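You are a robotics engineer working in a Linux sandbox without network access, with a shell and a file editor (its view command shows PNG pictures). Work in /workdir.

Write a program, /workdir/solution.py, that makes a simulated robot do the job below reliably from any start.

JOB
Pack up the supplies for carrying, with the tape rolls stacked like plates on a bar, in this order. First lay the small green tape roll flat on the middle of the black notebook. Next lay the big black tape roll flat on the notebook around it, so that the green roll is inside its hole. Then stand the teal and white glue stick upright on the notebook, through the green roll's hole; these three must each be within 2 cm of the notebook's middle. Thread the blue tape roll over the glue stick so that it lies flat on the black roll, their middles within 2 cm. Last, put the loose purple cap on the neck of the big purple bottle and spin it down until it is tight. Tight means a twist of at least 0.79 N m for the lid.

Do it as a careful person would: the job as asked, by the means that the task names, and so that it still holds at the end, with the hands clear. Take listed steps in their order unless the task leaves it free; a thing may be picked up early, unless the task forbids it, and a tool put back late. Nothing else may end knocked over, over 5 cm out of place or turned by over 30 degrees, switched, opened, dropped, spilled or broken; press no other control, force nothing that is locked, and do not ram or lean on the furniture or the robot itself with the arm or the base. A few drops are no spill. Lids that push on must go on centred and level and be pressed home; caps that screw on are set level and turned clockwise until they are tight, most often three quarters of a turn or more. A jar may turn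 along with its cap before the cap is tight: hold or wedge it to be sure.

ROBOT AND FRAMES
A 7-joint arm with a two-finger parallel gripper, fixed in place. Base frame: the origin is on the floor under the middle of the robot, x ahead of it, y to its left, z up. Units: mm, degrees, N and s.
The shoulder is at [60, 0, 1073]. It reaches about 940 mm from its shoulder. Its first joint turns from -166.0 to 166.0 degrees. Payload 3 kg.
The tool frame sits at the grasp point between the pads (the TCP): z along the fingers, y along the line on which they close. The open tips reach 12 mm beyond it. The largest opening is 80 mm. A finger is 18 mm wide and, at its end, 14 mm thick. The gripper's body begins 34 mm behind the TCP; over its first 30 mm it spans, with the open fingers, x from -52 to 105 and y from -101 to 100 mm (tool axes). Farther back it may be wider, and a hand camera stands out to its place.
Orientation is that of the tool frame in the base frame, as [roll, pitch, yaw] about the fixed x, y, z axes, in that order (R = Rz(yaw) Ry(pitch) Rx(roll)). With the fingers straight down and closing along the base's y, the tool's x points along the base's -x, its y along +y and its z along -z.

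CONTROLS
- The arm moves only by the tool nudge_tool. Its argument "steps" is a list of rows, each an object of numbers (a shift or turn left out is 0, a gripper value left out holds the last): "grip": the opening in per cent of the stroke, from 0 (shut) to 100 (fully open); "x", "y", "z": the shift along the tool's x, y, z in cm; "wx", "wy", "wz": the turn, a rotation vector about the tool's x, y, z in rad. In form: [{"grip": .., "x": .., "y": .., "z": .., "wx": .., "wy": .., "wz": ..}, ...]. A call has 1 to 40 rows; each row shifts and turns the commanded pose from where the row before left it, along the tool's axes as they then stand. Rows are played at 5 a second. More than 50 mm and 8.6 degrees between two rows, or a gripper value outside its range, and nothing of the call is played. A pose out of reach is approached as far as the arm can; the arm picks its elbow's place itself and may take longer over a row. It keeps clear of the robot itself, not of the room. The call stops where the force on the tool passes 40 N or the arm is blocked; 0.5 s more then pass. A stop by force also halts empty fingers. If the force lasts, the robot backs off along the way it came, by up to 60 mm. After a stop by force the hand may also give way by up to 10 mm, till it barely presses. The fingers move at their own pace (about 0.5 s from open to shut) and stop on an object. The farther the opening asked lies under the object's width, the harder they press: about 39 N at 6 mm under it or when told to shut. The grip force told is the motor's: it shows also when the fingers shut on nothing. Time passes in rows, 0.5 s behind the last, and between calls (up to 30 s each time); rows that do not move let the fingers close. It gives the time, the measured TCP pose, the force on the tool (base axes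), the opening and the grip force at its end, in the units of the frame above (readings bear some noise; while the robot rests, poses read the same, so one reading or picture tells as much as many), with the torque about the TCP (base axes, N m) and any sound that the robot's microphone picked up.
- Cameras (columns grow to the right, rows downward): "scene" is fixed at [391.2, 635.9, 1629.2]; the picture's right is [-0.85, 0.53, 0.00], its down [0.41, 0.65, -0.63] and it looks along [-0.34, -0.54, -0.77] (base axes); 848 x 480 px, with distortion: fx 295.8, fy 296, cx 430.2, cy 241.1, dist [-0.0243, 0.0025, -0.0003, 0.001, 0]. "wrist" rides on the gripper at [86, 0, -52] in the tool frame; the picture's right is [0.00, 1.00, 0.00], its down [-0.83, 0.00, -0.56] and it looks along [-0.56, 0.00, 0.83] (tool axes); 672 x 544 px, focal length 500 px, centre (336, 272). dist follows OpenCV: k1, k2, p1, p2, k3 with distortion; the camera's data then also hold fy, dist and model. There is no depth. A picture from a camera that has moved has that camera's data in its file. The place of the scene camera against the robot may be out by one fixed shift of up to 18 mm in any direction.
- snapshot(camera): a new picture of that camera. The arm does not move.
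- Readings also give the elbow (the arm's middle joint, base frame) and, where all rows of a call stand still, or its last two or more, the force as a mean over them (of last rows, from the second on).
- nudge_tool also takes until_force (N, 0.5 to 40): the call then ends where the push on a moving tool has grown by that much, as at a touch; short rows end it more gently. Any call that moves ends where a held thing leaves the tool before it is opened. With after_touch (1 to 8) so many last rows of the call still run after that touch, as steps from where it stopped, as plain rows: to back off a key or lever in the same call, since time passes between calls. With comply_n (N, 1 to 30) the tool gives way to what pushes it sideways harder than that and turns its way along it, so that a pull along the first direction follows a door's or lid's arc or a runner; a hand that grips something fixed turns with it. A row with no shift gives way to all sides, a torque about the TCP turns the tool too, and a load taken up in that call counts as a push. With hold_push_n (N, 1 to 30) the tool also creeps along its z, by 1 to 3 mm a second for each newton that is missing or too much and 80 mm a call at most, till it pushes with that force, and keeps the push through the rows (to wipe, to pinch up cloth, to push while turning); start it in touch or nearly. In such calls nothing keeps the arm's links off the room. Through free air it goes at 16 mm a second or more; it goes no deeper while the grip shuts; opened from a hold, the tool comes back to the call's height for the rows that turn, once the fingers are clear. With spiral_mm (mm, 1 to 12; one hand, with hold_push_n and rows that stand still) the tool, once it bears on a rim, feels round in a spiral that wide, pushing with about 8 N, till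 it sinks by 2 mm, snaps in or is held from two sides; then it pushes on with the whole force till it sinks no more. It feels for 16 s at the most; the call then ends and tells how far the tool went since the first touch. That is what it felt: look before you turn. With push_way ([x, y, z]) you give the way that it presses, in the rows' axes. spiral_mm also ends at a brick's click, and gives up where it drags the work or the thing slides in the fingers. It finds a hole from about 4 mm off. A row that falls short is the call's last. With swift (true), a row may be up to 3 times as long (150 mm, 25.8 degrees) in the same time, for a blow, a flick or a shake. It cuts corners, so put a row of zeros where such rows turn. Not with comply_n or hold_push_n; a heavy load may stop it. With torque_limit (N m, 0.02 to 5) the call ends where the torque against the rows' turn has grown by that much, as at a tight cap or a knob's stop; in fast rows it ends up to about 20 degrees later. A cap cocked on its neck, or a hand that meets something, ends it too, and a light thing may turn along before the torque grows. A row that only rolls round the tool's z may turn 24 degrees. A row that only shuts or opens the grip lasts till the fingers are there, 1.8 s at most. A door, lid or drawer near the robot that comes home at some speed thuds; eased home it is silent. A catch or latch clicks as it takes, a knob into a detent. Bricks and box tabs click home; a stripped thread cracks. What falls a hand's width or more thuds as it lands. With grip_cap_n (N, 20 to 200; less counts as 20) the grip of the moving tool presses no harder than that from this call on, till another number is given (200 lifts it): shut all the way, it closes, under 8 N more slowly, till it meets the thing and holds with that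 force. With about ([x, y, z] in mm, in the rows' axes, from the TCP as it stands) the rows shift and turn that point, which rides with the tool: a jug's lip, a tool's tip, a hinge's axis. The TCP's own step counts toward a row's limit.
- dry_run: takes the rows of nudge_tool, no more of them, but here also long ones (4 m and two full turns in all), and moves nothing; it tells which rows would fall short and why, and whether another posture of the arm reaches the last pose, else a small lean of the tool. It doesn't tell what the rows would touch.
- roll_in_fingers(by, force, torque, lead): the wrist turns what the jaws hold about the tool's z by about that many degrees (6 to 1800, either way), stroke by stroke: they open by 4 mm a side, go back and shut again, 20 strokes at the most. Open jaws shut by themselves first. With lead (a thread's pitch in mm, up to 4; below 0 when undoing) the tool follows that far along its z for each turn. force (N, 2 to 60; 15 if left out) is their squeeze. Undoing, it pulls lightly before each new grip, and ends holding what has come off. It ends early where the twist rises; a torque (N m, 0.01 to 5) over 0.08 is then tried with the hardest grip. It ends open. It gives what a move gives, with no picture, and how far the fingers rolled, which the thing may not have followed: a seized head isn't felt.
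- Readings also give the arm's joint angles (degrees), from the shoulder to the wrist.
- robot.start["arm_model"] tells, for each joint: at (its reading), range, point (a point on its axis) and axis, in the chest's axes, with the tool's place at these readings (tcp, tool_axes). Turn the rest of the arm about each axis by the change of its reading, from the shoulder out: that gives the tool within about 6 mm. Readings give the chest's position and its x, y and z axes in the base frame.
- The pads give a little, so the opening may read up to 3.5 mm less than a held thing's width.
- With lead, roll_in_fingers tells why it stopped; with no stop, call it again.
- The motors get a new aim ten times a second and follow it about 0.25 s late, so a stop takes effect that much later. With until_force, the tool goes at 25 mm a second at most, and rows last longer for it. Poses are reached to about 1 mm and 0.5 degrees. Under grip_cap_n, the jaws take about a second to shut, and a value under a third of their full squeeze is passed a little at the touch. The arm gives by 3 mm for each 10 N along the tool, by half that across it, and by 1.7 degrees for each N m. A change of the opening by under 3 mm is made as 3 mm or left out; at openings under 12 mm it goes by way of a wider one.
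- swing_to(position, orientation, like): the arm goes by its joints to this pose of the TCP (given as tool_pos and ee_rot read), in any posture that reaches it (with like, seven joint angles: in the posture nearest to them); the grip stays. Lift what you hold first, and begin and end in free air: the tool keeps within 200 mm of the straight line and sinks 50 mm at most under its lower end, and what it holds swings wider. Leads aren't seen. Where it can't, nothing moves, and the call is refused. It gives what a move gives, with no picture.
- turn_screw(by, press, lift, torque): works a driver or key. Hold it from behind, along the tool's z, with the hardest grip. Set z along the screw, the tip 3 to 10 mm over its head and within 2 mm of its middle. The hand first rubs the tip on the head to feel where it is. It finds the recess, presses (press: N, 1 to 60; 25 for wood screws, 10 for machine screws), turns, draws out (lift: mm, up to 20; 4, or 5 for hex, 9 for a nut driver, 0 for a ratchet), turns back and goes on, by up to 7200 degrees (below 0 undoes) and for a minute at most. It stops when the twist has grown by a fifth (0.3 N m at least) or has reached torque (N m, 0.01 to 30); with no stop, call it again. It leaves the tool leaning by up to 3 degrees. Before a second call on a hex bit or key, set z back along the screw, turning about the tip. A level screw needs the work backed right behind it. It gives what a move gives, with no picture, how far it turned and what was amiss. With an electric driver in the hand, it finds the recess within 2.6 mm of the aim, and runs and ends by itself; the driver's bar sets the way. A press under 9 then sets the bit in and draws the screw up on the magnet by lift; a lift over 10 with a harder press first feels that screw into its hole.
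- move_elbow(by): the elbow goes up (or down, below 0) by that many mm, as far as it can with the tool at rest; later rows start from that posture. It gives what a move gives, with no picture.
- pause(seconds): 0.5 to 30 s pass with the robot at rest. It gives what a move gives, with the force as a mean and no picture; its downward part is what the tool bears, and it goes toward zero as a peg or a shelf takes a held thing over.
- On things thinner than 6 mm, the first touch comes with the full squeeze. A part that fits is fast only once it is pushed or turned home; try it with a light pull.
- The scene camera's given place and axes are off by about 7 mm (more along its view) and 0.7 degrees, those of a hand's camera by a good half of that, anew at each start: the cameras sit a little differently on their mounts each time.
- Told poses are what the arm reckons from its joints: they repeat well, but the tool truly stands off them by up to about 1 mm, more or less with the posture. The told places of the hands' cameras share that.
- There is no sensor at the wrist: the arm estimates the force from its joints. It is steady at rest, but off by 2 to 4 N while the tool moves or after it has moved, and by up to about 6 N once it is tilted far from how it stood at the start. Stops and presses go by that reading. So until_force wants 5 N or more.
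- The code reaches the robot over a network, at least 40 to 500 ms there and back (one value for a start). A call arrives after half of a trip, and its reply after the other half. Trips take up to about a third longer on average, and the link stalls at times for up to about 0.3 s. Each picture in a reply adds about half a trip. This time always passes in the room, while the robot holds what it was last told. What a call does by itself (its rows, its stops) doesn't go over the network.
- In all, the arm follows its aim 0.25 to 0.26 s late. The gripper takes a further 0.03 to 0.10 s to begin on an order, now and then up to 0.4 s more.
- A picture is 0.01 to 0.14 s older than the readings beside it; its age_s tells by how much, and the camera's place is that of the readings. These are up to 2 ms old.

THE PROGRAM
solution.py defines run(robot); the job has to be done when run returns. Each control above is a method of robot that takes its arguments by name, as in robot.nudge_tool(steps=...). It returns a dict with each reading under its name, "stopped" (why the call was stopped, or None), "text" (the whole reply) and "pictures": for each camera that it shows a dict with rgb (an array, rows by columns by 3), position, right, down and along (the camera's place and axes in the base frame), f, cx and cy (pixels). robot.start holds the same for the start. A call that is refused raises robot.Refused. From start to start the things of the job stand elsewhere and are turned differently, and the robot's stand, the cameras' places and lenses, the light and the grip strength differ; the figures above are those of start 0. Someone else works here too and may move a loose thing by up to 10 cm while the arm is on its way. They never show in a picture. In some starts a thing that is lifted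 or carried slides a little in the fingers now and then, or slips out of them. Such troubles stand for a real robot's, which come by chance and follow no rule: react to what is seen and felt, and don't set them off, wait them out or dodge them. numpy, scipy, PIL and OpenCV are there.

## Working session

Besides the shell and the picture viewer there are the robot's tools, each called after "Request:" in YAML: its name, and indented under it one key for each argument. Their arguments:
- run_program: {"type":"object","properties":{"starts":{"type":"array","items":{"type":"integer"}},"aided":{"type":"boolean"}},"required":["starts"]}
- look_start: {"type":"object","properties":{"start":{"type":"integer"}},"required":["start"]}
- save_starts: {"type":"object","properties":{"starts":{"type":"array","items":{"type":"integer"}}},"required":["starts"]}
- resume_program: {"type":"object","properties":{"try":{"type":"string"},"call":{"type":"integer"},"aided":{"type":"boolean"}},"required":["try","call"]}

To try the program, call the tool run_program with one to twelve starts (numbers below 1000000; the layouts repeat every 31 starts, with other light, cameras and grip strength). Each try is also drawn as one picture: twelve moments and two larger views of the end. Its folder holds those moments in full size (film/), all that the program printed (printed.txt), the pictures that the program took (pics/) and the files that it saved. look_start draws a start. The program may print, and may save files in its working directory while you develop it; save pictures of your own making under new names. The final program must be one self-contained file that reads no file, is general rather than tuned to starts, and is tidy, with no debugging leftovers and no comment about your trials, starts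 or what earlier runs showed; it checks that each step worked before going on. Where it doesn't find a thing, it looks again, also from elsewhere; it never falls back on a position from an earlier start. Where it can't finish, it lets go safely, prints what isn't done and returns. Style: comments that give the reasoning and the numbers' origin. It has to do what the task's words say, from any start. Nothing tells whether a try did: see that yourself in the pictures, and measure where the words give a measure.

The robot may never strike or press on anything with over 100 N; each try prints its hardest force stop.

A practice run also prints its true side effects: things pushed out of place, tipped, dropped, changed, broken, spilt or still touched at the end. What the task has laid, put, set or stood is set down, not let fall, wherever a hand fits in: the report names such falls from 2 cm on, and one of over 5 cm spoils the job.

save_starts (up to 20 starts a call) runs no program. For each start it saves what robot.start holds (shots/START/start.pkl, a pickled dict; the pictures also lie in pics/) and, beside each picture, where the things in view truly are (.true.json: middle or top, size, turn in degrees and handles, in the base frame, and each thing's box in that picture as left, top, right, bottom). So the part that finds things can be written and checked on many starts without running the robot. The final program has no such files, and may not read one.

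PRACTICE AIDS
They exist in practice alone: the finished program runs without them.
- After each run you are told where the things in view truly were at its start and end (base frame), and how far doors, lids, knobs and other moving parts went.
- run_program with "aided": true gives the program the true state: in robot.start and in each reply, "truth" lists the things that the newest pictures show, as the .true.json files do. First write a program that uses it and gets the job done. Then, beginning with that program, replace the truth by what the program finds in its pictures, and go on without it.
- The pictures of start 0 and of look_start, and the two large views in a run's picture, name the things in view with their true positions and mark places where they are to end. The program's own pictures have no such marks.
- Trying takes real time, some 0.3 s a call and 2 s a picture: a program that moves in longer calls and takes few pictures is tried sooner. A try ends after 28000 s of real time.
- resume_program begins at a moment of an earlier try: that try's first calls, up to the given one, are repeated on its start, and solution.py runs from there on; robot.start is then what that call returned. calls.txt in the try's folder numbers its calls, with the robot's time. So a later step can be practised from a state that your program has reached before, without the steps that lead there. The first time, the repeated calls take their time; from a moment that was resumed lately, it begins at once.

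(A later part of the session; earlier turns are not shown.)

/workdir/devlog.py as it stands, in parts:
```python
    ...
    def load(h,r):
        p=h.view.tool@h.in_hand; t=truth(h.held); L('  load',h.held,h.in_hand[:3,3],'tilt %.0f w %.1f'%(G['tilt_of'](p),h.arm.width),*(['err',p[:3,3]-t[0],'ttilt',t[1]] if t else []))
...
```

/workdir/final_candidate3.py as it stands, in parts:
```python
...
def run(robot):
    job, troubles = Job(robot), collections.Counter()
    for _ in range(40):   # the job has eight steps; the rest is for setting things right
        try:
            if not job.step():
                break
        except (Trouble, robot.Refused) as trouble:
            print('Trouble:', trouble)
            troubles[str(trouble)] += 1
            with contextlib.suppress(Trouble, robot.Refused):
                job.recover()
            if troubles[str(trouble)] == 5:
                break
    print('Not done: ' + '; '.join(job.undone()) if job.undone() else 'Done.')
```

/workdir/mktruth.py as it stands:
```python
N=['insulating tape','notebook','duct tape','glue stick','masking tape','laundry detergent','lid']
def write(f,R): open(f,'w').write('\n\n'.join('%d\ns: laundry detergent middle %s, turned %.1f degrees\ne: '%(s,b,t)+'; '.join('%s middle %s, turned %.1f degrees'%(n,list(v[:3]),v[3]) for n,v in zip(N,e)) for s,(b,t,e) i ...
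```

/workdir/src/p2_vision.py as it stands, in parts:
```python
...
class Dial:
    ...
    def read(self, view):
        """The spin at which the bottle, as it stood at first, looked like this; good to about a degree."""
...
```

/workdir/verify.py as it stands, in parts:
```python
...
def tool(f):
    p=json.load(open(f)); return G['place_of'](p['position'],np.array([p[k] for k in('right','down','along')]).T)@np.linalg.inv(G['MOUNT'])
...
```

```bash
cd /workdir; python3 - <<'E'
import pickle,numpy as np,glob,verify
np.set_printoptions(precision=1,suppress=True)
R=pickle.load(open('tdial.pkl','rb'))
for d in ['runs/075_start521','runs/075_start516','runs/075_start524']:
    fs=sorted(glob.glob(d+'/pics/*_wrist.json'),key=lambda f:int(f.split('/')[-1].split('_')[0]))[1:]
    C=[l.split() for l in open(d+'/calls.txt').read().strip().split('\n')]; t=np.array([0]+[float(c[1]) for c in C]); sn=[int(c[0]) for c in C if 'snapshot' in c]
    print(d)
    for i,s,o,n in R[d][8:]:
        i=int(i); T=verify.tool(fs[i]); q=verify.G['pose_of'](T[:3,3],T[:3,:3])
        print(i,q,'spin %.0f dial %.2f'%(s,n),np.diff(t[sn[i-1]:sn[i]]) if sn[i]-sn[i-1]<12 else '')
E
```

```text
runs/075_start521
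66 [ 314.   667.1 1162.7   45.4   -0.1   -0.2] spin -13 dial -12.50 [1.7 1.  1.7 1.6 1.4 1.  0.9 1.7 1.8]
67 [ 313.3  666.9 1162.8   45.2    0.    -0.2] spin -14 dial 12.25 [1.7 1.  1.7 1.5 1.3 1.2 1.  1.6 1.8]
68 [ 313.5  664.7 1162.6   60.    -0.3   -0.3] spin 1 dial 12.00 
69 [ 313.2  666.6 1162.6   54.8   -0.3   -0.5] spin -4 dial 10.25 [1.4 1.6 1.6 1.5 1.4 1.2]
70 [ 313.6  665.8 1162.4   49.9   -0.3   -0.3] spin -9 dial 3.00 
71 [ 314.   666.1 1162.6   44.7   -0.2   -0.4] spin -14 dial 3.25 [1.1 1.2 1.5 1.6 1.1 1.6]
72 [ 313.2  666.2 1162.8   55.7   -0.2   -0.4] spin -3 dial 9.25 
73 [ 313.7  666.9 1162.6   50.9   -0.2   -0.5] spin -8 dial 9.25 [1.1 1.  1.2 1.5 1.6 1.1 1.6]
80 [ 316.   667.2 1162.6   45.4   -0.    -0.3] spin -14 dial 14.00 [1.2 1.6 1.1 1.7 1.7]
81 [ 315.3  666.4 1162.5   59.7   -0.1   -0.3] spin 1 dial 14.50 
82 [ 315.   667.  1162.4   54.6   -0.1   -0.4] spin -4 dial 14.00 [1.1 2.  1.6 1.5 1.2 1.3]
83 [ 315.6  667.2 1162.6   49.4   -0.2   -0.3] spin -10 dial 4.25 
84 [ 315.7  667.2 1162.8   45.3   -0.1   -0.4] spin -14 dial 4.25 [1.1 1.1 1.6 1.3 1.  1.4]
85 [ 316.2  666.  1162.7   56.4   -0.2   -0.2] spin -3 dial 10.75 
86 [ 315.7  666.7 1162.6   50.7   -0.1   -0.3] spin -8 dial 11.00 [1.1 0.9 1.1 1.6 1.6 0.9 1.4]
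93 [ 315.4  669.  1162.5   45.6    0.    -0.1] spin -13 dial 14.25 [1.2 1.5 1.2 1.7 1.7]
94 [ 315.3  666.9 1162.6   60.    -0.3   -0.3] spin 1 dial 14.75 
95 [ 314.8  668.6 1162.6   54.8   -0.1   -0.4] spin -4 dial 14.75 [1.1 1.4 1.6 1.6 1.  1.4]
96 [ 314.4  667.8 1162.6   49.4   -0.1   -0.3] spin -9 dial 4.50 
97 [ 313.7  668.4 1162.7   44.9   -0.2   -0.5] spin -14 dial 4.75 [1.1 1.2 1.5 1.6 0.9 1.4]
98 [ 314.4  668.7 1162.7   56.    -0.1   -0.3] spin -3 dial 10.25 
99 [ 315.1  668.1 1162.6   51.    -0.1   -0.4] spin -8 dial 10.75 [1.3 1.5 1.6 0.9 1.4]
106 [ 315.4  669.5 1162.7   45.4    0.     0.1] spin -14 dial 14.50 [1.2 1.3 1.2 1.6 1.8]
107 [ 315.6  668.4 1162.9   60.    -0.4   -0.3] spin 1 dial 14.75 
108 [ 314.8  668.9 1162.7   54.9   -0.3   -0.3] spin -4 dial 15.50 [1.3 1.2 1.5 1.6 1.  1.3]
109 [ 314.6  668.7 1162.8   49.9   -0.2   -0.2] spin -9 dial 3.75 
110 [ 314.6  669.  1162.6   44.9   -0.2   -0.5] spin -14 dial 2.00 [9.  8.8 8.8 1. ]
111 [ 314.6  668.4 1162.6   55.9   -0.2   -0.3] spin -3 dial 10.25 
112 [ 314.7  669.3 1162.6   50.7    0.    -0.4] spin -8 dial 10.00 [8.9 8.9 8.8 1.1 1. ]
113 [ 315.2  668.6 1162.5   45.9   -0.3   -0.1] spin -13 dial 0.00 
114 [ 315.2  668.4 1162.4   41.1   -0.3   -0.3] spin -18 dial -1.50 [1.1 8.8 0.9 8.8 1.  8.8 1.  0.9]
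115 [ 314.5  668.1 1162.6   60.    -0.4   -0.3] spin 1 dial 14.00 
116 [ 314.2  668.5 1162.6   54.7   -0.4   -0.4] spin -4 dial 14.00 [1.3 8.8 8.8 8.8 1.  1. ]
117 [ 315.1  668.6 1162.7   50.1   -0.1   -0.3] spin -9 dial 4.00 
118 [ 314.6  668.6 1162.3   44.8   -0.3   -0.5] spin -14 dial 4.00 [1.1 8.8 8.8 1.  0.9 8.8 1.  0.9]
119 [ 315.   668.2 1162.6   56.    -0.2   -0.4] spin -3 dial 10.50 
120 [ 315.   668.7 1162.6   50.6   -0.2   -0.6] spin -9 dial 11.75 [1.3 1.  8.8 8.8 8.8 1.  1.  0.9]
runs/075_start516
60 [ 455.4  545.  1162.6   52.3   -0.    -0.4] spin -13 dial -12.25 [1.6 0.8 1.7 1.2 1.2 0.8 1.6 1.6]
61 [ 454.4  545.8 1162.6   52.5   -0.1   -0.4] spin -13 dial 11.50 [1.6 0.8 1.6 1.2 1.2 0.9 1.5 1.6]
62 [ 454.6  545.5 1162.5   67.1   -0.3   -0.4] spin 1 dial 10.25 
63 [ 455.6  546.2 1162.3   65.3   -0.2   -0.5] spin -0 dial 9.25 [0.9 1.3 1.4 1.4 1.4 0.8 1.3]
64 [ 455.2  545.9 1162.6   56.5   -0.3   -0.5] spin -9 dial 3.75 
65 [ 455.5  546.1 1162.2   51.9   -0.3   -0.4] spin -14 dial 3.75 [1.  1.5 1.4 1.  1.2]
66 [ 455.7  545.6 1162.6   62.8   -0.4   -0.5] spin -3 dial 10.25 
67 [ 455.4  546.3 1162.3   57.8   -0.3   -0.6] spin -8 dial 10.25 [0.9 1.  1.4 1.5 1.  0.8 1.2]
74 [ 457.5  546.3 1162.7   52.8   -0.1   -0.3] spin -13 dial 13.75 [0.9 1.5 1.  0.8 1.7 1.6]
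75 [ 457.   545.9 1162.4   67.    -0.2   -0.4] spin 1 dial 14.25 
76 [ 457.2  546.4 1162.5   61.8   -0.2   -0.5] spin -4 dial 12.75 [1.  8.6 8.7 8.7 0.9 0.8]
77 [ 457.7  545.3 1162.5   57.    -0.2   -0.3] spin -9 dial 4.75 
78 [ 457.7  545.9 1162.5   52.1   -0.2   -0.5] spin -14 dial 3.75 [1.  8.7 8.6 8.7 0.8 0.9 0.8]
79 [ 457.1  546.2 1162.4   63.    -0.3   -0.3] spin -3 dial 10.75 
80 [ 457.   546.4 1162.3   58.2   -0.1   -0.6] spin -8 dial 10.25 [0.9 8.7 8.7 8.7 0.8 0.8]
81 [ 457.9  545.7 1162.5   53.    -0.2   -0.4] spin -13 dial 0.00 
82 [ 457.3  546.3 1162.4   48.    -0.2   -0.6] spin -18 dial 0.25 [0.9 8.7 8.6 8.7 0.8]
83 [ 458.   545.6 1162.4   67.4   -0.3   -0.3] spin 1 dial 13.50 
84 [ 458.   545.8 1162.7   62.    -0.2   -0.6] spin -4 dial 12.00 [0.9 0.8 8.7 0.8 8.7 8.7 0.8 0.8]
85 [ 457.   546.5 1162.5   57.    -0.3   -0.4] spin -9 dial 4.00 
86 [ 457.6  546.2 1162.4   51.9   -0.4   -0.5] spin -14 dial 4.25 [0.9 8.7 8.7 0.8 8.7 0.8 0.8]
runs/075_start524
72 [ 360.1  544.8 1161.9  -34.3    0.    -0.3] spin -13 dial -12.00 [1.7 1.  1.8 1.4 1.4 1.  1.7 1.7]
73 [ 360.1  544.6 1161.9  -34.5    0.    -0.3] spin -13 dial 13.00 [1.8 1.  1.8 1.6 1.5 1.7 1.8]
74 [ 360.4  544.9 1161.8  -15.9    0.2   -0.7] spin 5 dial 9.50 
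75 [ 361.8  545.9 1161.6  -24.7    0.2   -1.2] spin -4 dial 8.75 [1.8 1.5 1.2 1.  1.1 1.6 1.6 1.6 1.5]
76 [ 361.8  545.8 1161.8  -29.8    0.2   -0.5] spin -9 dial 4.00 
77 [ 361.8  546.2 1162.   -28.6    0.2   -0.8] spin -8 dial 4.25 [1.1 1.2 1.6 1.7 1.2 1.1 1.2]
78 [ 359.2  545.5 1161.8  -23.6    0.2   -0.5] spin -2 dial 10.00 
79 [ 359.9  546.6 1161.7  -29.2    0.2   -0.8] spin -8 dial 10.75 [1.1 1.2 1.6 1.6 1.  1.4]
86 [ 358.2  544.5 1162.1  -34.7    0.1   -0.2] spin -13 dial 14.75 [1.2 1.4 1.1 1.  1.6 1.8]
87 [ 359.1  544.9 1161.9  -20.6    0.1   -0.7] spin 1 dial 13.75 
88 [ 359.4  544.5 1161.9  -25.7    0.1   -0.6] spin -4 dial 12.25 [1.2 8.9 8.8 8.8 1.  1. ]
89 [ 358.9  544.  1161.8  -30.7    0.1   -0.4] spin -9 dial 4.00 
90 [ 359.   544.4 1161.6  -35.4    0.2   -0.6] spin -14 dial 2.75 [9.  8.8 8.8 1.  0.9]
91 [ 358.6  544.9 1161.8  -24.4    0.1   -0.4] spin -3 dial 9.75 
92 [ 359.1  544.2 1161.7  -29.5    0.2   -0.7] spin -8 dial 9.25 [1.2 8.8 8.8 8.8 1.  1. ]
93 [ 358.7  544.6 1161.9  -34.5    0.1   -0.5] spin -13 dial 0.75 
94 [ 358.5  544.7 1161.5  -39.4    0.1   -0.6] spin -18 dial -1.00 [1.3 8.9 8.8 8.9 1.  0.9]
95 [ 358.5  544.9 1161.9  -20.5   -0.    -0.5] spin 1 dial 14.00 
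96 [ 358.6  544.7 1161.7  -25.3    0.1   -0.6] spin -4 dial 14.25 [9.  8.8 8.8 1.  0.9]
97 [ 359.2  544.2 1161.5  -30.3    0.2   -0.6] spin -9 dial 4.00 
98 [ 358.6  544.8 1161.5  -35.8    0.2   -0.8] spin -14 dial 2.75 [1.1 8.8 1.  8.9 1.  0.9 8.8 1. ]
```

```bash
cd /workdir; sed -i 's/if troubles\[str(trouble)\] == 5:/if troubles[str(trouble)] == 8:   # the same trouble so often is no longer chance/' src/p5_run.py; ./build.sh; awk 'length>125' solution.py; diff final_candidate3.py solution.py; python3 -c "import ast;ast.parse(open('solution.py').read())"; grep -n -i "open(\|pickle\|truth\|start [0-9]\|trial\|debug" solution.py; cat mode.txt
```

```text
1418 solution.py
533c533,535
<         inside = ndimage.binary_fill_holes(patches == 1 + np.argmax(np.bincount(patches.ravel(), minlength=2)[1:]))
---
>         body = patches == 1 + np.argmax(np.bincount(patches.ravel(), minlength=2)[1:])
>         # Each row is filled from flank to flank, since highlights and the label cut notches into the purple.
>         inside = np.maximum.accumulate(body, 1) & np.maximum.accumulate(body[:, ::-1], 1)[:, ::-1]
1414c1416
<             if troubles[str(trouble)] == 5:
---
>             if troubles[str(trouble)] == 8:   # the same trouble so often is no longer chance
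```

Request:
run_program:
  starts: [517,620,621,623,624,625,626,633,636,637,638,641]

```text
start 517: the program ran to its end; ended at 589 s after 349 calls; force stops 1, the hardest at 40 N; side effects: none; picture: runs/076_start517/film.png
truly, at the start (base frame, mm): insulating tape middle [286.0, 393.0, 919.0], turned -83.0 degrees; notebook middle [497.0, 285.0, 916.0], turned -134.0 degrees; duct tape middle [791.0, 271.0, 934.0], turned -165.0 degrees; glue stick middle [700.0, 45.0, 958.0], turned -177.0 degrees; masking tape middle [859.0, 21.0, 922.0], turned -27.0 degrees; laundry detergent middle [395.0, 484.0, 1051.0], turned -41.0 degrees
truly, at the end (base frame, mm): insulating tape middle [493.0, 284.0, 932.0], turned -108.0 degrees; notebook middle [497.0, 285.0, 916.0], turned -134.0 degrees; duct tape middle [492.0, 287.0, 947.0], turned -127.0 degrees; glue stick middle [493.0, 284.0, 971.0], turned -153.0 degrees; masking tape middle [483.0, 287.0, 983.0], turned -3.0 degrees; laundry detergent middle [395.0, 484.0, 1051.0], turned -41.0 degrees; lid middle [395.0, 484.0, 1177.0], turned 118.0 degrees
truly, parts that move: tool drawer slides from 0 (shut) to 420 (open) mm: 0 at the start, 0 to 0 on the way, 0 at the end
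Done.

start 620: the program ran to its end; ended at 542 s after 358 calls; force stops 0; side effects: none; picture: runs/076_start620/film.png
truly, at the start (base frame, mm): insulating tape middle [561.0, 507.0, 919.0], turned 52.0 degrees; notebook middle [494.0, 353.0, 916.0], turned 45.0 degrees; duct tape middle [720.0, 127.0, 934.0], turned -78.0 degrees; glue stick middle [837.0, 267.0, 958.0], turned 46.0 degrees; masking tape middle [889.0, 30.0, 922.0], turned -123.0 degrees; laundry detergent middle [342.0, 543.0, 1051.0], turned -14.0 degrees
truly, at the end (base frame, mm): insulating tape middle [497.0, 353.0, 932.0], turned 16.0 degrees; notebook middle [494.0, 353.0, 916.0], turned 45.0 degrees; duct tape middle [497.0, 353.0, 947.0], turned -66.0 degrees; glue stick middle [497.0, 354.0, 971.0], turned 82.0 degrees; masking tape middle [488.0, 357.0, 983.0], turned -74.0 degrees; laundry detergent middle [344.0, 543.0, 1051.0], turned -14.0 degrees; lid middle [344.0, 543.0, 1177.0], turned -133.0 degrees
truly, parts that move: kettle switch turns from 0 (shut) to 14 (open) degrees: 0 at the start, 0 to 0 on the way, 0 at the end; kettle lid turns from 0 (shut) to 82 (open) degrees: -0 at the start, -0 to -0 on the way, -0 at the end; tool drawer slides from 0 (shut) to 420 (open) mm: 0 at the start, 0 to 0 on the way, 0 at the end; tape drawer slides from 0 (shut) to 420 (open) mm: 0 at the start, 0 to 0 on the way, 0 at the end
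Done.

start 621: the program ran to its end; ended at 504 s after 348 calls; force stops 1, the hardest at 40 N; side effects: none; picture: runs/076_start621/film.png
truly, at the start (base frame, mm): insulating tape middle [168.0, 478.0, 919.0], turned -134.0 degrees; notebook middle [463.0, 357.0, 916.0], turned 149.0 degrees; duct tape middle [769.0, 321.0, 934.0], turned 165.0 degrees; glue stick middle [526.0, 195.0, 958.0], turned -96.0 degrees; masking tape middle [817.0, 30.0, 922.0], turned -175.0 degrees; laundry detergent middle [349.0, 572.0, 1051.0], turned -51.0 degrees
truly, at the end (base frame, mm): insulating tape middle [459.0, 360.0, 932.0], turned -159.0 degrees; notebook middle [463.0, 357.0, 916.0], turned 149.0 degrees; duct tape middle [457.0, 361.0, 947.0], turned -170.0 degrees; glue stick middle [459.0, 361.0, 971.0], turned -83.0 degrees; masking tape middle [449.0, 365.0, 983.0], turned -125.0 degrees; laundry detergent middle [350.0, 572.0, 1051.0], turned -51.0 degrees; lid middle [350.0, 572.0, 1177.0], turned 143.0 degrees
truly, parts that move: tool drawer slides from 0 (shut) to 420 (open) mm: 0 at the start, 0 to 0 on the way, 0 at the end; kettle switch turns from 0 (shut) to 14 (open) degrees: 0 at the start, 0 to 0 on the way, 0 at the end; kettle lid turns from 0 (shut) to 82 (open) degrees: -0 at the start, -0 to -0 on the way, -0 at the end; tape drawer slides from 0 (shut) to 420 (open) mm: 0 at the start, 0 to 0 on the way, 0 at the end
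Done.

start 623: the program ran to its end; ended at 563 s after 377 calls; force stops 1, the hardest at 40 N; side effects: none; picture: runs/076_start623/film.png
truly, at the start (base frame, mm): insulating tape middle [209.0, 462.0, 919.0], turned 56.0 degrees; notebook middle [400.0, 374.0, 916.0], turned 23.0 degrees; duct tape middle [700.0, 345.0, 934.0], turned -47.0 degrees; glue stick middle [725.0, 211.0, 958.0], turned -64.0 degrees; masking tape middle [609.0, 100.0, 922.0], turned -122.0 degrees; laundry detergent middle [293.0, 627.0, 1051.0], turned -27.0 degrees
truly, at the end (base frame, mm): insulating tape middle [402.0, 373.0, 932.0], turned 32.0 degrees; notebook middle [400.0, 374.0, 916.0], turned 23.0 degrees; duct tape middle [401.0, 373.0, 947.0], turned -24.0 degrees; glue stick middle [401.0, 373.0, 971.0], turned -28.0 degrees; masking tape middle [392.0, 375.0, 983.0], turned -87.0 degrees; laundry detergent middle [297.0, 627.0, 1051.0], turned -27.0 degrees; lid middle [297.0, 627.0, 1177.0], turned 156.0 degrees
truly, parts that move: tool drawer slides from 0 (shut) to 420 (open) mm: 0 at the start, 0 to 0 on the way, 0 at the end; kettle switch turns from 0 (shut) to 14 (open) degrees: 0 at the start, 0 to 0 on the way, 0 at the end; kettle lid turns from 0 (shut) to 82 (open) degrees: -0 at the start, -0 to -0 on the way, -0 at the end
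Done.

start 624: the program ran to its end; ended at 515 s after 337 calls; force stops 0; side effects: none; picture: runs/076_start624/film.png
truly, at the start (base frame, mm): insulating tape middle [338.0, 214.0, 919.0], turned 38.0 degrees; notebook middle [544.0, 191.0, 916.0], turned 45.0 degrees; duct tape middle [678.0, 32.0, 934.0], turned 41.0 degrees; glue stick middle [409.0, 86.0, 958.0], turned 34.0 degrees; masking tape middle [731.0, -157.0, 922.0], turned 86.0 degrees; laundry detergent middle [569.0, 527.0, 1051.0], turned 123.0 degrees
truly, at the end (base frame, mm): insulating tape middle [551.0, 189.0, 932.0], turned 25.0 degrees; notebook middle [544.0, 191.0, 916.0], turned 45.0 degrees; duct tape middle [550.0, 189.0, 947.0], turned 64.0 degrees; glue stick middle [552.0, 189.0, 971.0], turned 47.0 degrees; masking tape middle [546.0, 195.0, 983.0], turned 123.0 degrees; laundry detergent middle [568.0, 526.0, 1051.0], turned 123.0 degrees; lid middle [568.0, 526.0, 1177.0], turned 132.0 degrees
truly, parts that move: tool drawer slides from 0 (shut) to 420 (open) mm: 0 at the start, 0 to 0 on the way, 0 at the end; kettle switch turns from 0 (shut) to 14 (open) degrees: 0 at the start, 0 to 0 on the way, 0 at the end; tape drawer slides from 0 (shut) to 420 (open) mm: 0 at the start, 0 to 0 on the way, 0 at the end
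Done.

start 625: the program ran to its end; ended at 509 s after 366 calls; force stops 1, the hardest at 40 N; side effects: none; picture: runs/076_start625/film.png
truly, at the start (base frame, mm): insulating tape middle [364.0, 483.0, 919.0], turned -10.0 degrees; notebook middle [544.0, 408.0, 916.0], turned 121.0 degrees; duct tape middle [774.0, 356.0, 934.0], turned 119.0 degrees; glue stick middle [577.0, 256.0, 958.0], turned -21.0 degrees; masking tape middle [793.0, 156.0, 922.0], turned 121.0 degrees; laundry detergent middle [431.0, 615.0, 1051.0], turned 45.0 degrees
truly, at the end (base frame, mm): insulating tape middle [541.0, 411.0, 932.0], turned -21.0 degrees; notebook middle [544.0, 408.0, 916.0], turned 121.0 degrees; duct tape middle [538.0, 410.0, 947.0], turned 117.0 degrees; glue stick middle [542.0, 412.0, 971.0], turned -9.0 degrees; masking tape middle [533.0, 415.0, 983.0], turned 157.0 degrees; laundry detergent middle [432.0, 617.0, 1051.0], turned 46.0 degrees; lid middle [432.0, 617.0, 1177.0], turned 133.0 degrees
truly, parts that move: tool drawer slides from 0 (shut) to 420 (open) mm: 0 at the start, 0 to 0 on the way, 0 at the end; kettle switch turns from 0 (shut) to 14 (open) degrees: 0 at the start, 0 to 0 on the way, 0 at the end; tape drawer slides from 0 (shut) to 420 (open) mm: 0 at the start, 0 to 0 on the way, 0 at the end
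Done.

start 626: the program ran to its end; ended at 616 s after 330 calls; force stops 0; side effects: none; picture: runs/076_start626/film.png
truly, at the start (base frame, mm): insulating tape middle [260.0, 397.0, 919.0], turned -143.0 degrees; notebook middle [509.0, 368.0, 916.0], turned 45.0 degrees; duct tape middle [808.0, 97.0, 934.0], turned 58.0 degrees; glue stick middle [473.0, 185.0, 958.0], turned 127.0 degrees; masking tape middle [605.0, 133.0, 922.0], turned -135.0 degrees; laundry detergent middle [363.0, 499.0, 1051.0], turned -150.0 degrees
truly, at the end (base frame, mm): insulating tape middle [512.0, 372.0, 932.0], turned -147.0 degrees; notebook middle [509.0, 368.0, 916.0], turned 45.0 degrees; duct tape middle [511.0, 372.0, 947.0], turned 96.0 degrees; glue stick middle [512.0, 372.0, 971.0], turned 151.0 degrees; masking tape middle [502.0, 369.0, 983.0], turned -74.0 degrees; laundry detergent middle [360.0, 501.0, 1051.0], turned -148.0 degrees; lid middle [360.0, 501.0, 1177.0], turned 133.0 degrees
truly, parts that move: tool drawer slides from 0 (shut) to 420 (open) mm: 0 at the start, 0 to 0 on the way, 0 at the end; kettle switch turns from 0 (shut) to 14 (open) degrees: 0 at the start, 0 to 0 on the way, 0 at the end; kettle lid turns from 0 (shut) to 82 (open) degrees: -0 at the start, -0 to -0 on the way, -0 at the end; tape drawer slides from 0 (shut) to 420 (open) mm: 0 at the start, 0 to 0 on the way, 0 at the end
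Done.

start 633: the program ran to its end; ended at 513 s after 366 calls; force stops 1, the hardest at 40 N; side effects: none; picture: runs/076_start633/film.png
truly, at the start (base frame, mm): insulating tape middle [228.0, 512.0, 919.0], turned 19.0 degrees; notebook middle [465.0, 397.0, 916.0], turned 76.0 degrees; duct tape middle [735.0, 254.0, 934.0], turned -137.0 degrees; glue stick middle [571.0, 223.0, 958.0], turned 42.0 degrees; masking tape middle [792.0, 25.0, 922.0], turned -20.0 degrees; laundry detergent middle [320.0, 687.0, 1051.0], turned 126.0 degrees
truly, at the end (base frame, mm): insulating tape middle [467.0, 400.0, 932.0], turned -46.0 degrees; notebook middle [465.0, 397.0, 916.0], turned 76.0 degrees; duct tape middle [468.0, 400.0, 947.0], turned -114.0 degrees; glue stick middle [469.0, 401.0, 971.0], turned 66.0 degrees; masking tape middle [478.0, 394.0, 983.0], turned 15.0 degrees; laundry detergent middle [322.0, 685.0, 1051.0], turned 125.0 degrees; lid middle [322.0, 685.0, 1177.0], turned 168.0 degrees
truly, parts that move: tool drawer slides from 0 (shut) to 420 (open) mm: 0 at the start, 0 to 0 on the way, 0 at the end; kettle switch turns from 0 (shut) to 14 (open) degrees: 0 at the start, 0 to 0 on the way, 0 at the end; tape drawer slides from 0 (shut) to 420 (open) mm: 0 at the start, 0 to 0 on the way, 0 at the end
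Done.

start 636: the program ran to its end; ended at 555 s after 335 calls; force stops 0; side effects: none; picture: runs/076_start636/film.png
truly, at the start (base frame, mm): insulating tape middle [261.0, 480.0, 919.0], turned 164.0 degrees; notebook middle [545.0, 403.0, 916.0], turned 45.0 degrees; duct tape middle [717.0, 302.0, 934.0], turned 115.0 degrees; glue stick middle [401.0, 343.0, 958.0], turned 26.0 degrees; masking tape middle [697.0, 79.0, 922.0], turned -117.0 degrees; laundry detergent middle [359.0, 629.0, 1051.0], turned -46.0 degrees
truly, at the end (base frame, mm): insulating tape middle [548.0, 406.0, 932.0], turned 152.0 degrees; notebook middle [545.0, 403.0, 916.0], turned 45.0 degrees; duct tape middle [550.0, 407.0, 947.0], turned 126.0 degrees; glue stick middle [548.0, 407.0, 971.0], turned 27.0 degrees; masking tape middle [556.0, 397.0, 983.0], turned -87.0 degrees; laundry detergent middle [360.0, 629.0, 1051.0], turned -45.0 degrees; lid middle [360.0, 629.0, 1177.0], turned 156.0 degrees
truly, parts that move: tool drawer slides from 0 (shut) to 420 (open) mm: 0 at the start, 0 to 0 on the way, 0 at the end; kettle switch turns from 0 (shut) to 14 (open) degrees: 0 at the start, 0 to 0 on the way, 0 at the end
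Done.

start 637: the program ran to its end; ended at 600 s after 393 calls; force stops 0; side effects: none; picture: runs/076_start637/film.png
truly, at the start (base frame, mm): insulating tape middle [495.0, 139.0, 919.0], turned -174.0 degrees; notebook middle [618.0, -132.0, 916.0], turned 178.0 degrees; duct tape middle [650.0, -320.0, 934.0], turned 0.0 degrees; glue stick middle [465.0, -195.0, 958.0], turned 87.0 degrees; masking tape middle [501.0, -573.0, 922.0], turned 126.0 degrees; laundry detergent middle [652.0, 207.0, 1051.0], turned -107.0 degrees
truly, at the end (base frame, mm): insulating tape middle [616.0, -133.0, 932.0], turned 164.0 degrees; notebook middle [618.0, -132.0, 916.0], turned 178.0 degrees; duct tape middle [614.0, -133.0, 947.0], turned 15.0 degrees; glue stick middle [617.0, -133.0, 971.0], turned 100.0 degrees; masking tape middle [616.0, -142.0, 983.0], turned 179.0 degrees; laundry detergent middle [652.0, 207.0, 1051.0], turned -107.0 degrees; lid middle [652.0, 207.0, 1177.0], turned 134.0 degrees
truly, parts that move: tool drawer slides from 0 (shut) to 420 (open) mm: 0 at the start, 0 to 0 on the way, 0 at the end; kettle switch turns from 0 (shut) to 14 (open) degrees: 0 at the start, 0 to 0 on the way, 0 at the end; kettle lid turns from 0 (shut) to 82 (open) degrees: -0 at the start, -0 to -0 on the way, -0 at the end; tape drawer slides from 0 (shut) to 420 (open) mm: 0 at the start, 0 to 0 on the way, 0 at the end
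Trouble: stopped in row 3: the held thing left the tool; the commanded pose is now the measured one
Trouble: stopped in row 10: the held thing left the tool; the commanded pose is now the measured one
Trouble: stopped in row 4: the held thing left the tool; the commanded pose is now the measured one
Done.

start 638: the program ran to its end; ended at 502 s after 353 calls; force stops 2, the hardest at 40 N; side effects: none; picture: runs/076_start638/film.png
truly, at the start (base frame, mm): insulating tape middle [267.0, 457.0, 919.0], turned -30.0 degrees; notebook middle [544.0, 403.0, 916.0], turned 45.0 degrees; duct tape middle [733.0, 297.0, 934.0], turned 77.0 degrees; glue stick middle [626.0, 122.0, 958.0], turned -34.0 degrees; masking tape middle [792.0, -25.0, 922.0], turned -65.0 degrees; laundry detergent middle [345.0, 629.0, 1051.0], turned 146.0 degrees
truly, at the end (base frame, mm): insulating tape middle [548.0, 401.0, 932.0], turned -43.0 degrees; notebook middle [543.0, 404.0, 916.0], turned 45.0 degrees; duct tape middle [550.0, 401.0, 947.0], turned 89.0 degrees; glue stick middle [550.0, 402.0, 971.0], turned 3.0 degrees; masking tape middle [543.0, 406.0, 983.0], turned -28.0 degrees; laundry detergent middle [345.0, 631.0, 1051.0], turned 145.0 degrees; lid middle [345.0, 631.0, 1177.0], turned 167.0 degrees
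truly, parts that move: tool drawer slides from 0 (shut) to 420 (open) mm: 0 at the start, 0 to 0 on the way, 0 at the end; kettle switch turns from 0 (shut) to 14 (open) degrees: 0 at the start, 0 to 0 on the way, 0 at the end; kettle lid turns from 0 (shut) to 82 (open) degrees: -0 at the start, -0 to -0 on the way, -0 at the end
Done.

start 641: the program ran to its end; ended at 617 s after 375 calls; force stops 0; side effects: none; picture: runs/076_start641/film.png
truly, at the start (base frame, mm): insulating tape middle [286.0, 393.0, 919.0], turned -83.0 degrees; notebook middle [497.0, 285.0, 916.0], turned -134.0 degrees; duct tape middle [791.0, 271.0, 934.0], turned -165.0 degrees; glue stick middle [700.0, 45.0, 958.0], turned -177.0 degrees; masking tape middle [859.0, 20.0, 922.0], turned -27.0 degrees; laundry detergent middle [395.0, 484.0, 1051.0], turned -41.0 degrees
truly, at the end (base frame, mm): insulating tape middle [495.0, 281.0, 932.0], turned -108.0 degrees; notebook middle [497.0, 285.0, 916.0], turned -134.0 degrees; duct tape middle [493.0, 282.0, 947.0], turned -129.0 degrees; glue stick middle [496.0, 281.0, 971.0], turned -153.0 degrees; masking tape middle [486.0, 283.0, 983.0], turned -3.0 degrees; laundry detergent middle [396.0, 481.0, 1051.0], turned -41.0 degrees; lid middle [396.0, 481.0, 1177.0], turned 119.0 degrees
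truly, parts that move: tool drawer slides from 0 (shut) to 420 (open) mm: 0 at the start, 0 to 0 on the way, 0 at the end; kettle switch turns from 0 (shut) to 14 (open) degrees: 0 at the start, 0 to 0 on the way, 0 at the end; kettle lid turns from 0 (shut) to 82 (open) degrees: -0 at the start, -0 to -0 on the way, -0 at the end; tape drawer slides from 0 (shut) to 420 (open) mm: 0 at the start, 0 to 0 on the way, 0 at the end
Done.
```

```bash
cd /workdir; cp solution.py final_candidate4.py; rm -rf src_v9; cp -r src src_v9; cp solution.py src_check.py
python3 - <<'E'
import mktruth
mktruth.write('truth076.txt',{
517:([395,484,1051],-41,[(493,284,932,-108),(497,285,916,-134),(492,287,947,-127),(493,284,971,-153),(483,287,983,-3),(395,484,1051,-41),(395,484,1177,118)]),
620:([342,543,1051],-14,[(497,353,932,16),(494,353,916,45),(497,353,947,-66),(497,354,971,82),(488,357,983,-74),(344,543,1051,-14),(344,543,1177,-133)]),
621:([349,572,1051],-51,[(459,360,932,-159),(463,357,916,149),(457,361,947,-170),(459,361,971,-83),(449,365,983,-125),(350,572,1051,-51),(350,572,1177,143)]),
623:([293,627,1051],-27,[(402,373,932,32),(400,374,916,23),(401,373,947,-24),(401,373,971,-28),(392,375,983,-87),(297,627,1051,-27),(297,627,1177,156)]),
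624:([569,527,1051],123,[(551,189,932,25),(544,191,916,45),(550,189,947,64),(552,189,971,47),(546,195,983,123),(568,526,1051,123),(568,526,1177,132)]),
625:([431,615,1051],45,[(541,411,932,-21),(544,408,916,121),(538,410,947,117),(542,412,971,-9),(533,415,983,157),(432,617,1051,46),(432,617,1177,133)]),
626:([363,499,1051],-150,[(512,372,932,-147),(509,368,916,45),(511,372,947,96),(512,372,971,151),(502,369,983,-74),(360,501,1051,-148),(360,501,1177,133)]),
633:([320,687,1051],126,[(467,400,932,-46),(465,397,916,76),(468,400,947,-114),(469,401,971,66),(478,394,983,15),(322,685,1051,125),(322,685,1177,168)]),
636:([359,629,1051],-46,[(548,406,932,152),(545,403,916,45),(550,407,947,126),(548,407,971,27),(556,397,983,-87),(360,629,1051,-45),(360,629,1177,156)]),
637:([652,207,1051],-107,[(616,-133,932,164),(618,-132,916,178),(614,-133,947,15),(617,-133,971,100),(616,-142,983,179),(652,207,1051,-107),(652,207,1177,134)]),
638:([345,629,1051],146,[(548,401,932,-43),(543,404,916,45),(550,401,947,89),(550,402,971,3),(543,406,983,-28),(345,631,1051,145),(345,631,1177,167)]),
641:([395,484,1051],-41,[(495,281,932,-108),(497,285,916,-134),(493,282,947,-129),(496,281,971,-153),(486,283,983,-3),(396,481,1051,-41),(396,481,1177,119)]),
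})
E
python3 verify.py truth076.txt; cmp solution.py runs/076_start641/solution.py && echo same as run
python3 - <<'E'
import cv2,numpy as np
S=[517,620,621,623,624,625,626,633,636,637,638,641]
ims=[]
for s in S:
    im=cv2.imread('runs/076_start%d/film.png'%s)[600:,700:1220]; im=cv2.resize(im,(460,354),interpolation=cv2.INTER_AREA); cv2.putText(im,str(s),(20,24),0,0.8,(0,255,255),2); ims.append(im)
cv2.imwrite('tmp.png',np.vstack([np.hstack(ims[k:k+4]) for k in range(0,12,4)]))
E
```

```text
517 green 4/z932 black 5/z947 glue 4/z971 blue 9/z983 bottle 0mm 0deg | set-on rel 298 ('150', '157') past 23
620 green 3/z932 black 3/z947 glue 3/z971 blue 10/z983 bottle 2mm 0deg | set-on rel 217 ('150', '157') past 22
621 green 5/z932 black 7/z947 glue 6/z971 blue 9/z983 bottle 1mm 0deg | set-on rel 264 ('148', '155') past 22
623 green 2/z932 black 1/z947 glue 1/z971 blue 9/z983 bottle 4mm 0deg | set-on rel 276 ('148', '155') past 21
624 green 7/z932 black 6/z947 glue 8/z971 blue 7/z983 bottle 1mm 0deg | set-on rel 90 ('153', '159') past 21
625 green 4/z932 black 6/z947 glue 4/z971 blue 7/z983 bottle 2mm 1deg | set-on rel 12 ('151', '157') past 21
626 green 5/z932 black 4/z947 glue 5/z971 blue 9/z983 bottle 4mm 2deg | set-on rel 177 ('160', '167') past 22
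633 green 4/z932 black 4/z947 glue 6/z971 blue 12/z983 bottle 3mm -1deg | set-on rel 57 ('157', '164') past 20
636 green 4/z932 black 6/z947 glue 5/z971 blue 12/z983 bottle 1mm 1deg | set-on rel 257 ('151', '158') past 22
637 green 2/z932 black 4/z947 glue 1/z971 blue 9/z983 bottle 0mm 0deg | set-on rel 217 ('205', '211') past 22
638 green 6/z932 black 8/z947 glue 7/z971 blue 9/z983 bottle 2mm -1deg | set-on rel 77 ('153', '159') past 21
641 green 4/z932 black 5/z947 glue 4/z971 blue 7/z983 bottle 3mm 0deg | set-on rel 298 ('148', '155') past 22
same as run
```

View /workdir/tmp.png

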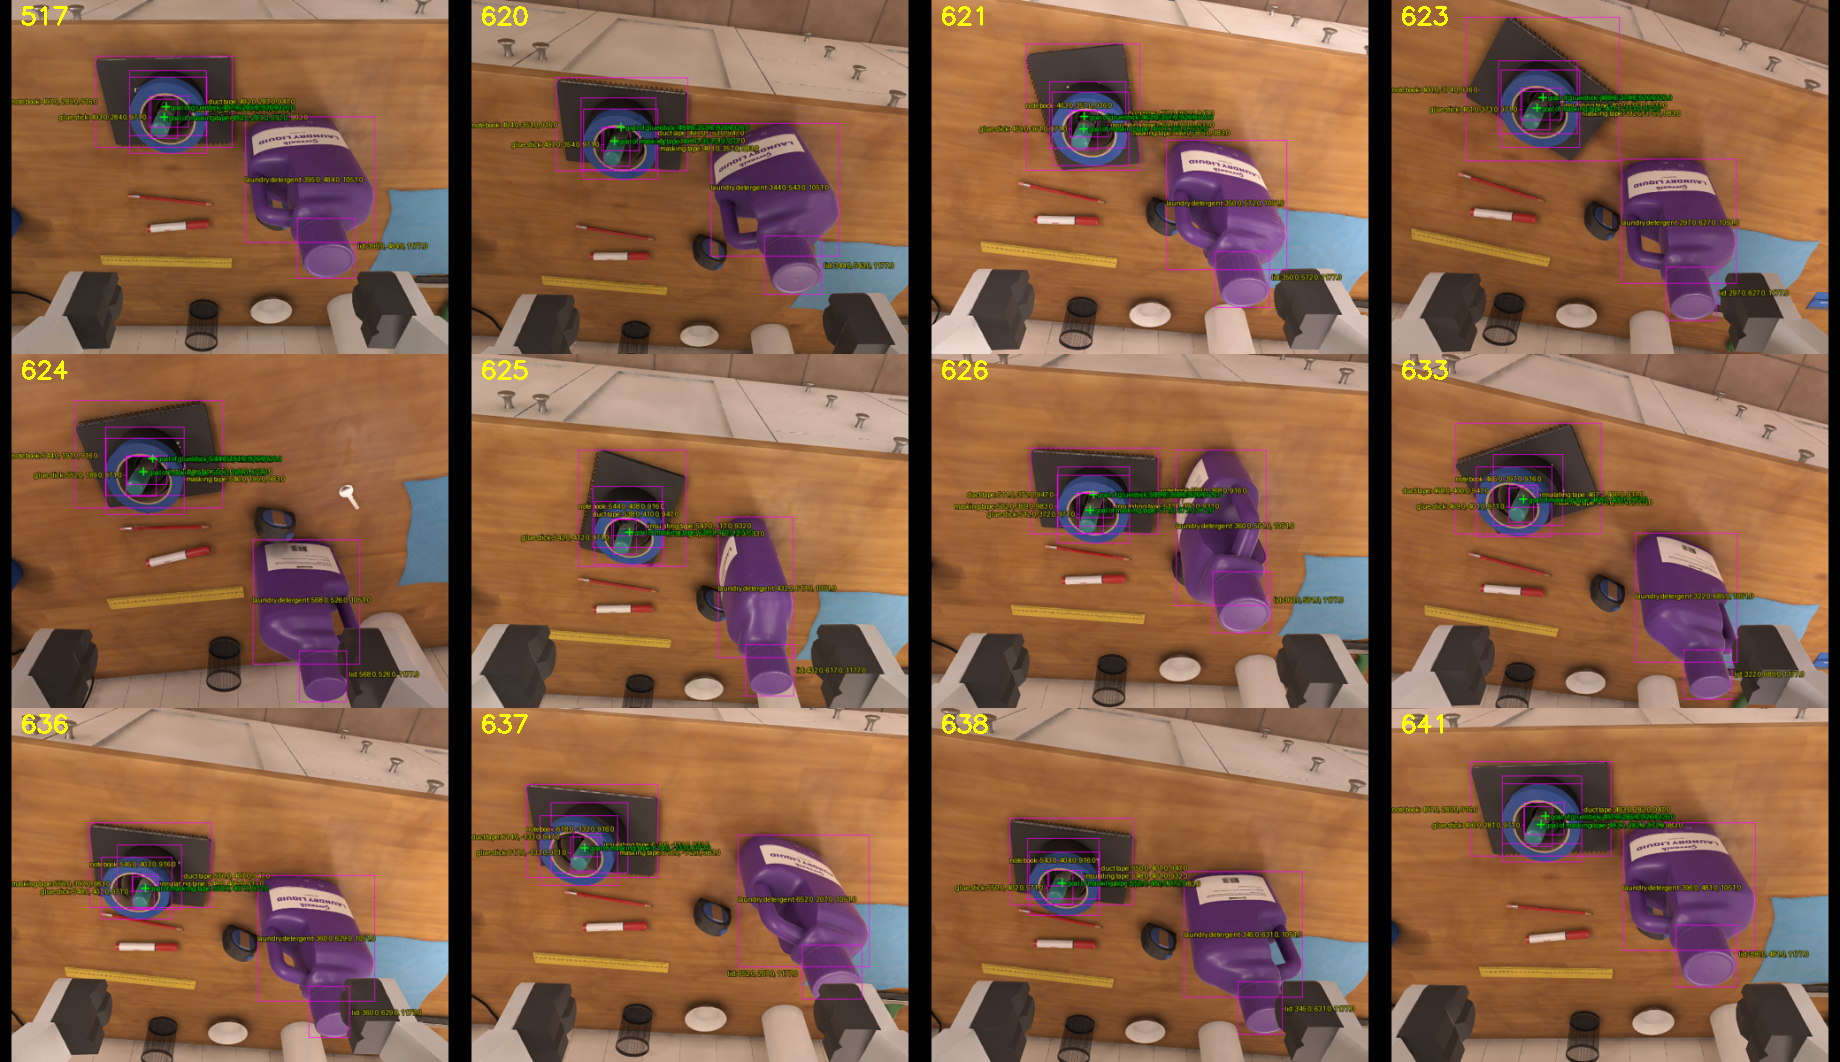

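View /workdir/runs/076_start637/film.png

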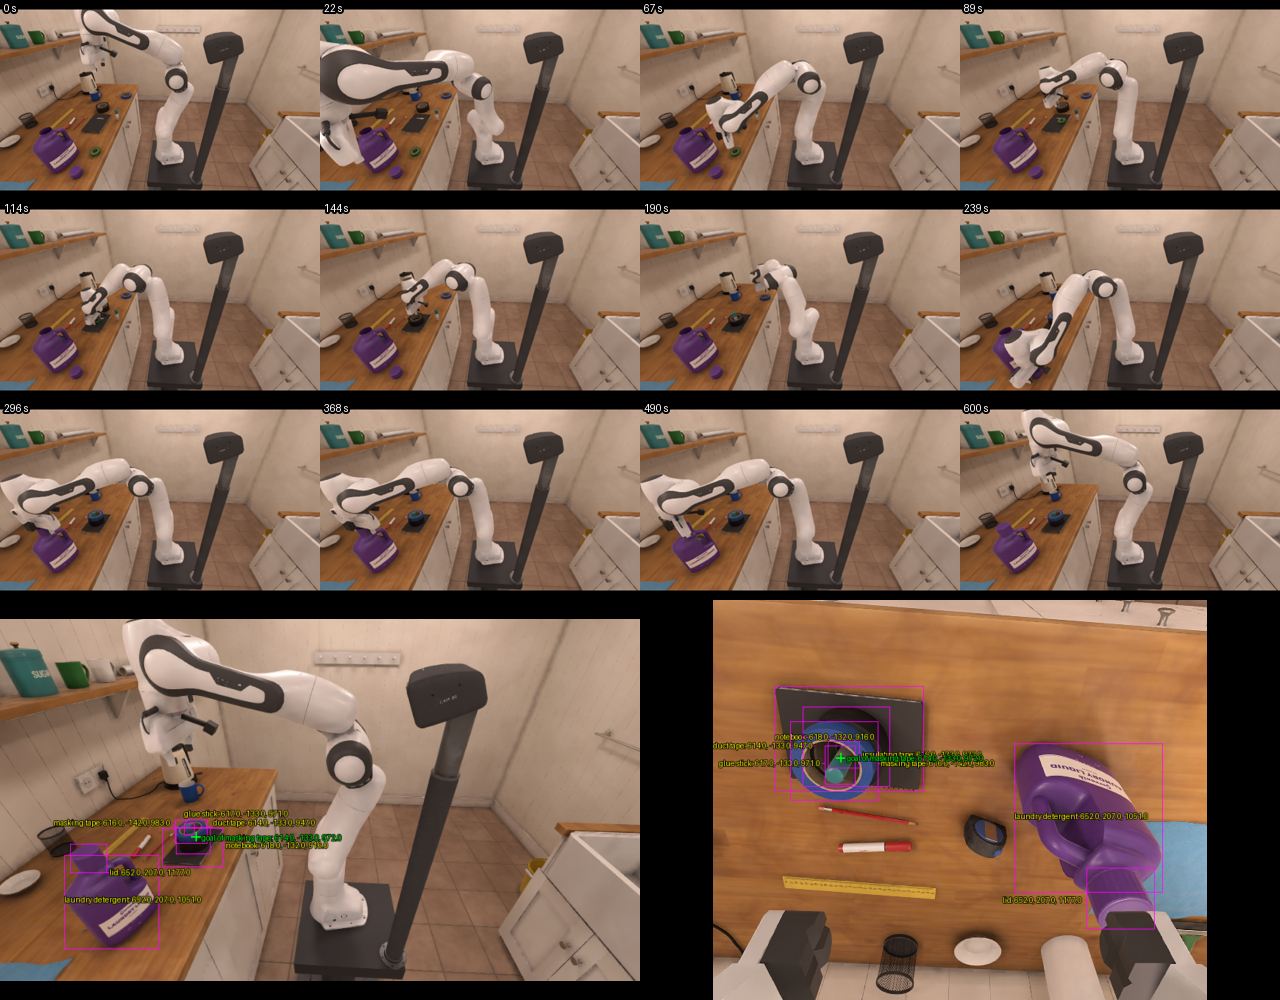

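```bash
cd /workdir && wc -l solution.py && cmp solution.py final_candidate4.py && echo "same as final_candidate4.py" && python3 -c "import ast;ast.parse(open('solution.py').read());print('parses')" && grep -nE "open\(|pickle|truth|imwrite|np\.load|\.save\(" solution.py | head
```

```text
1418 solution.py
same as final_candidate4.py
parses
```

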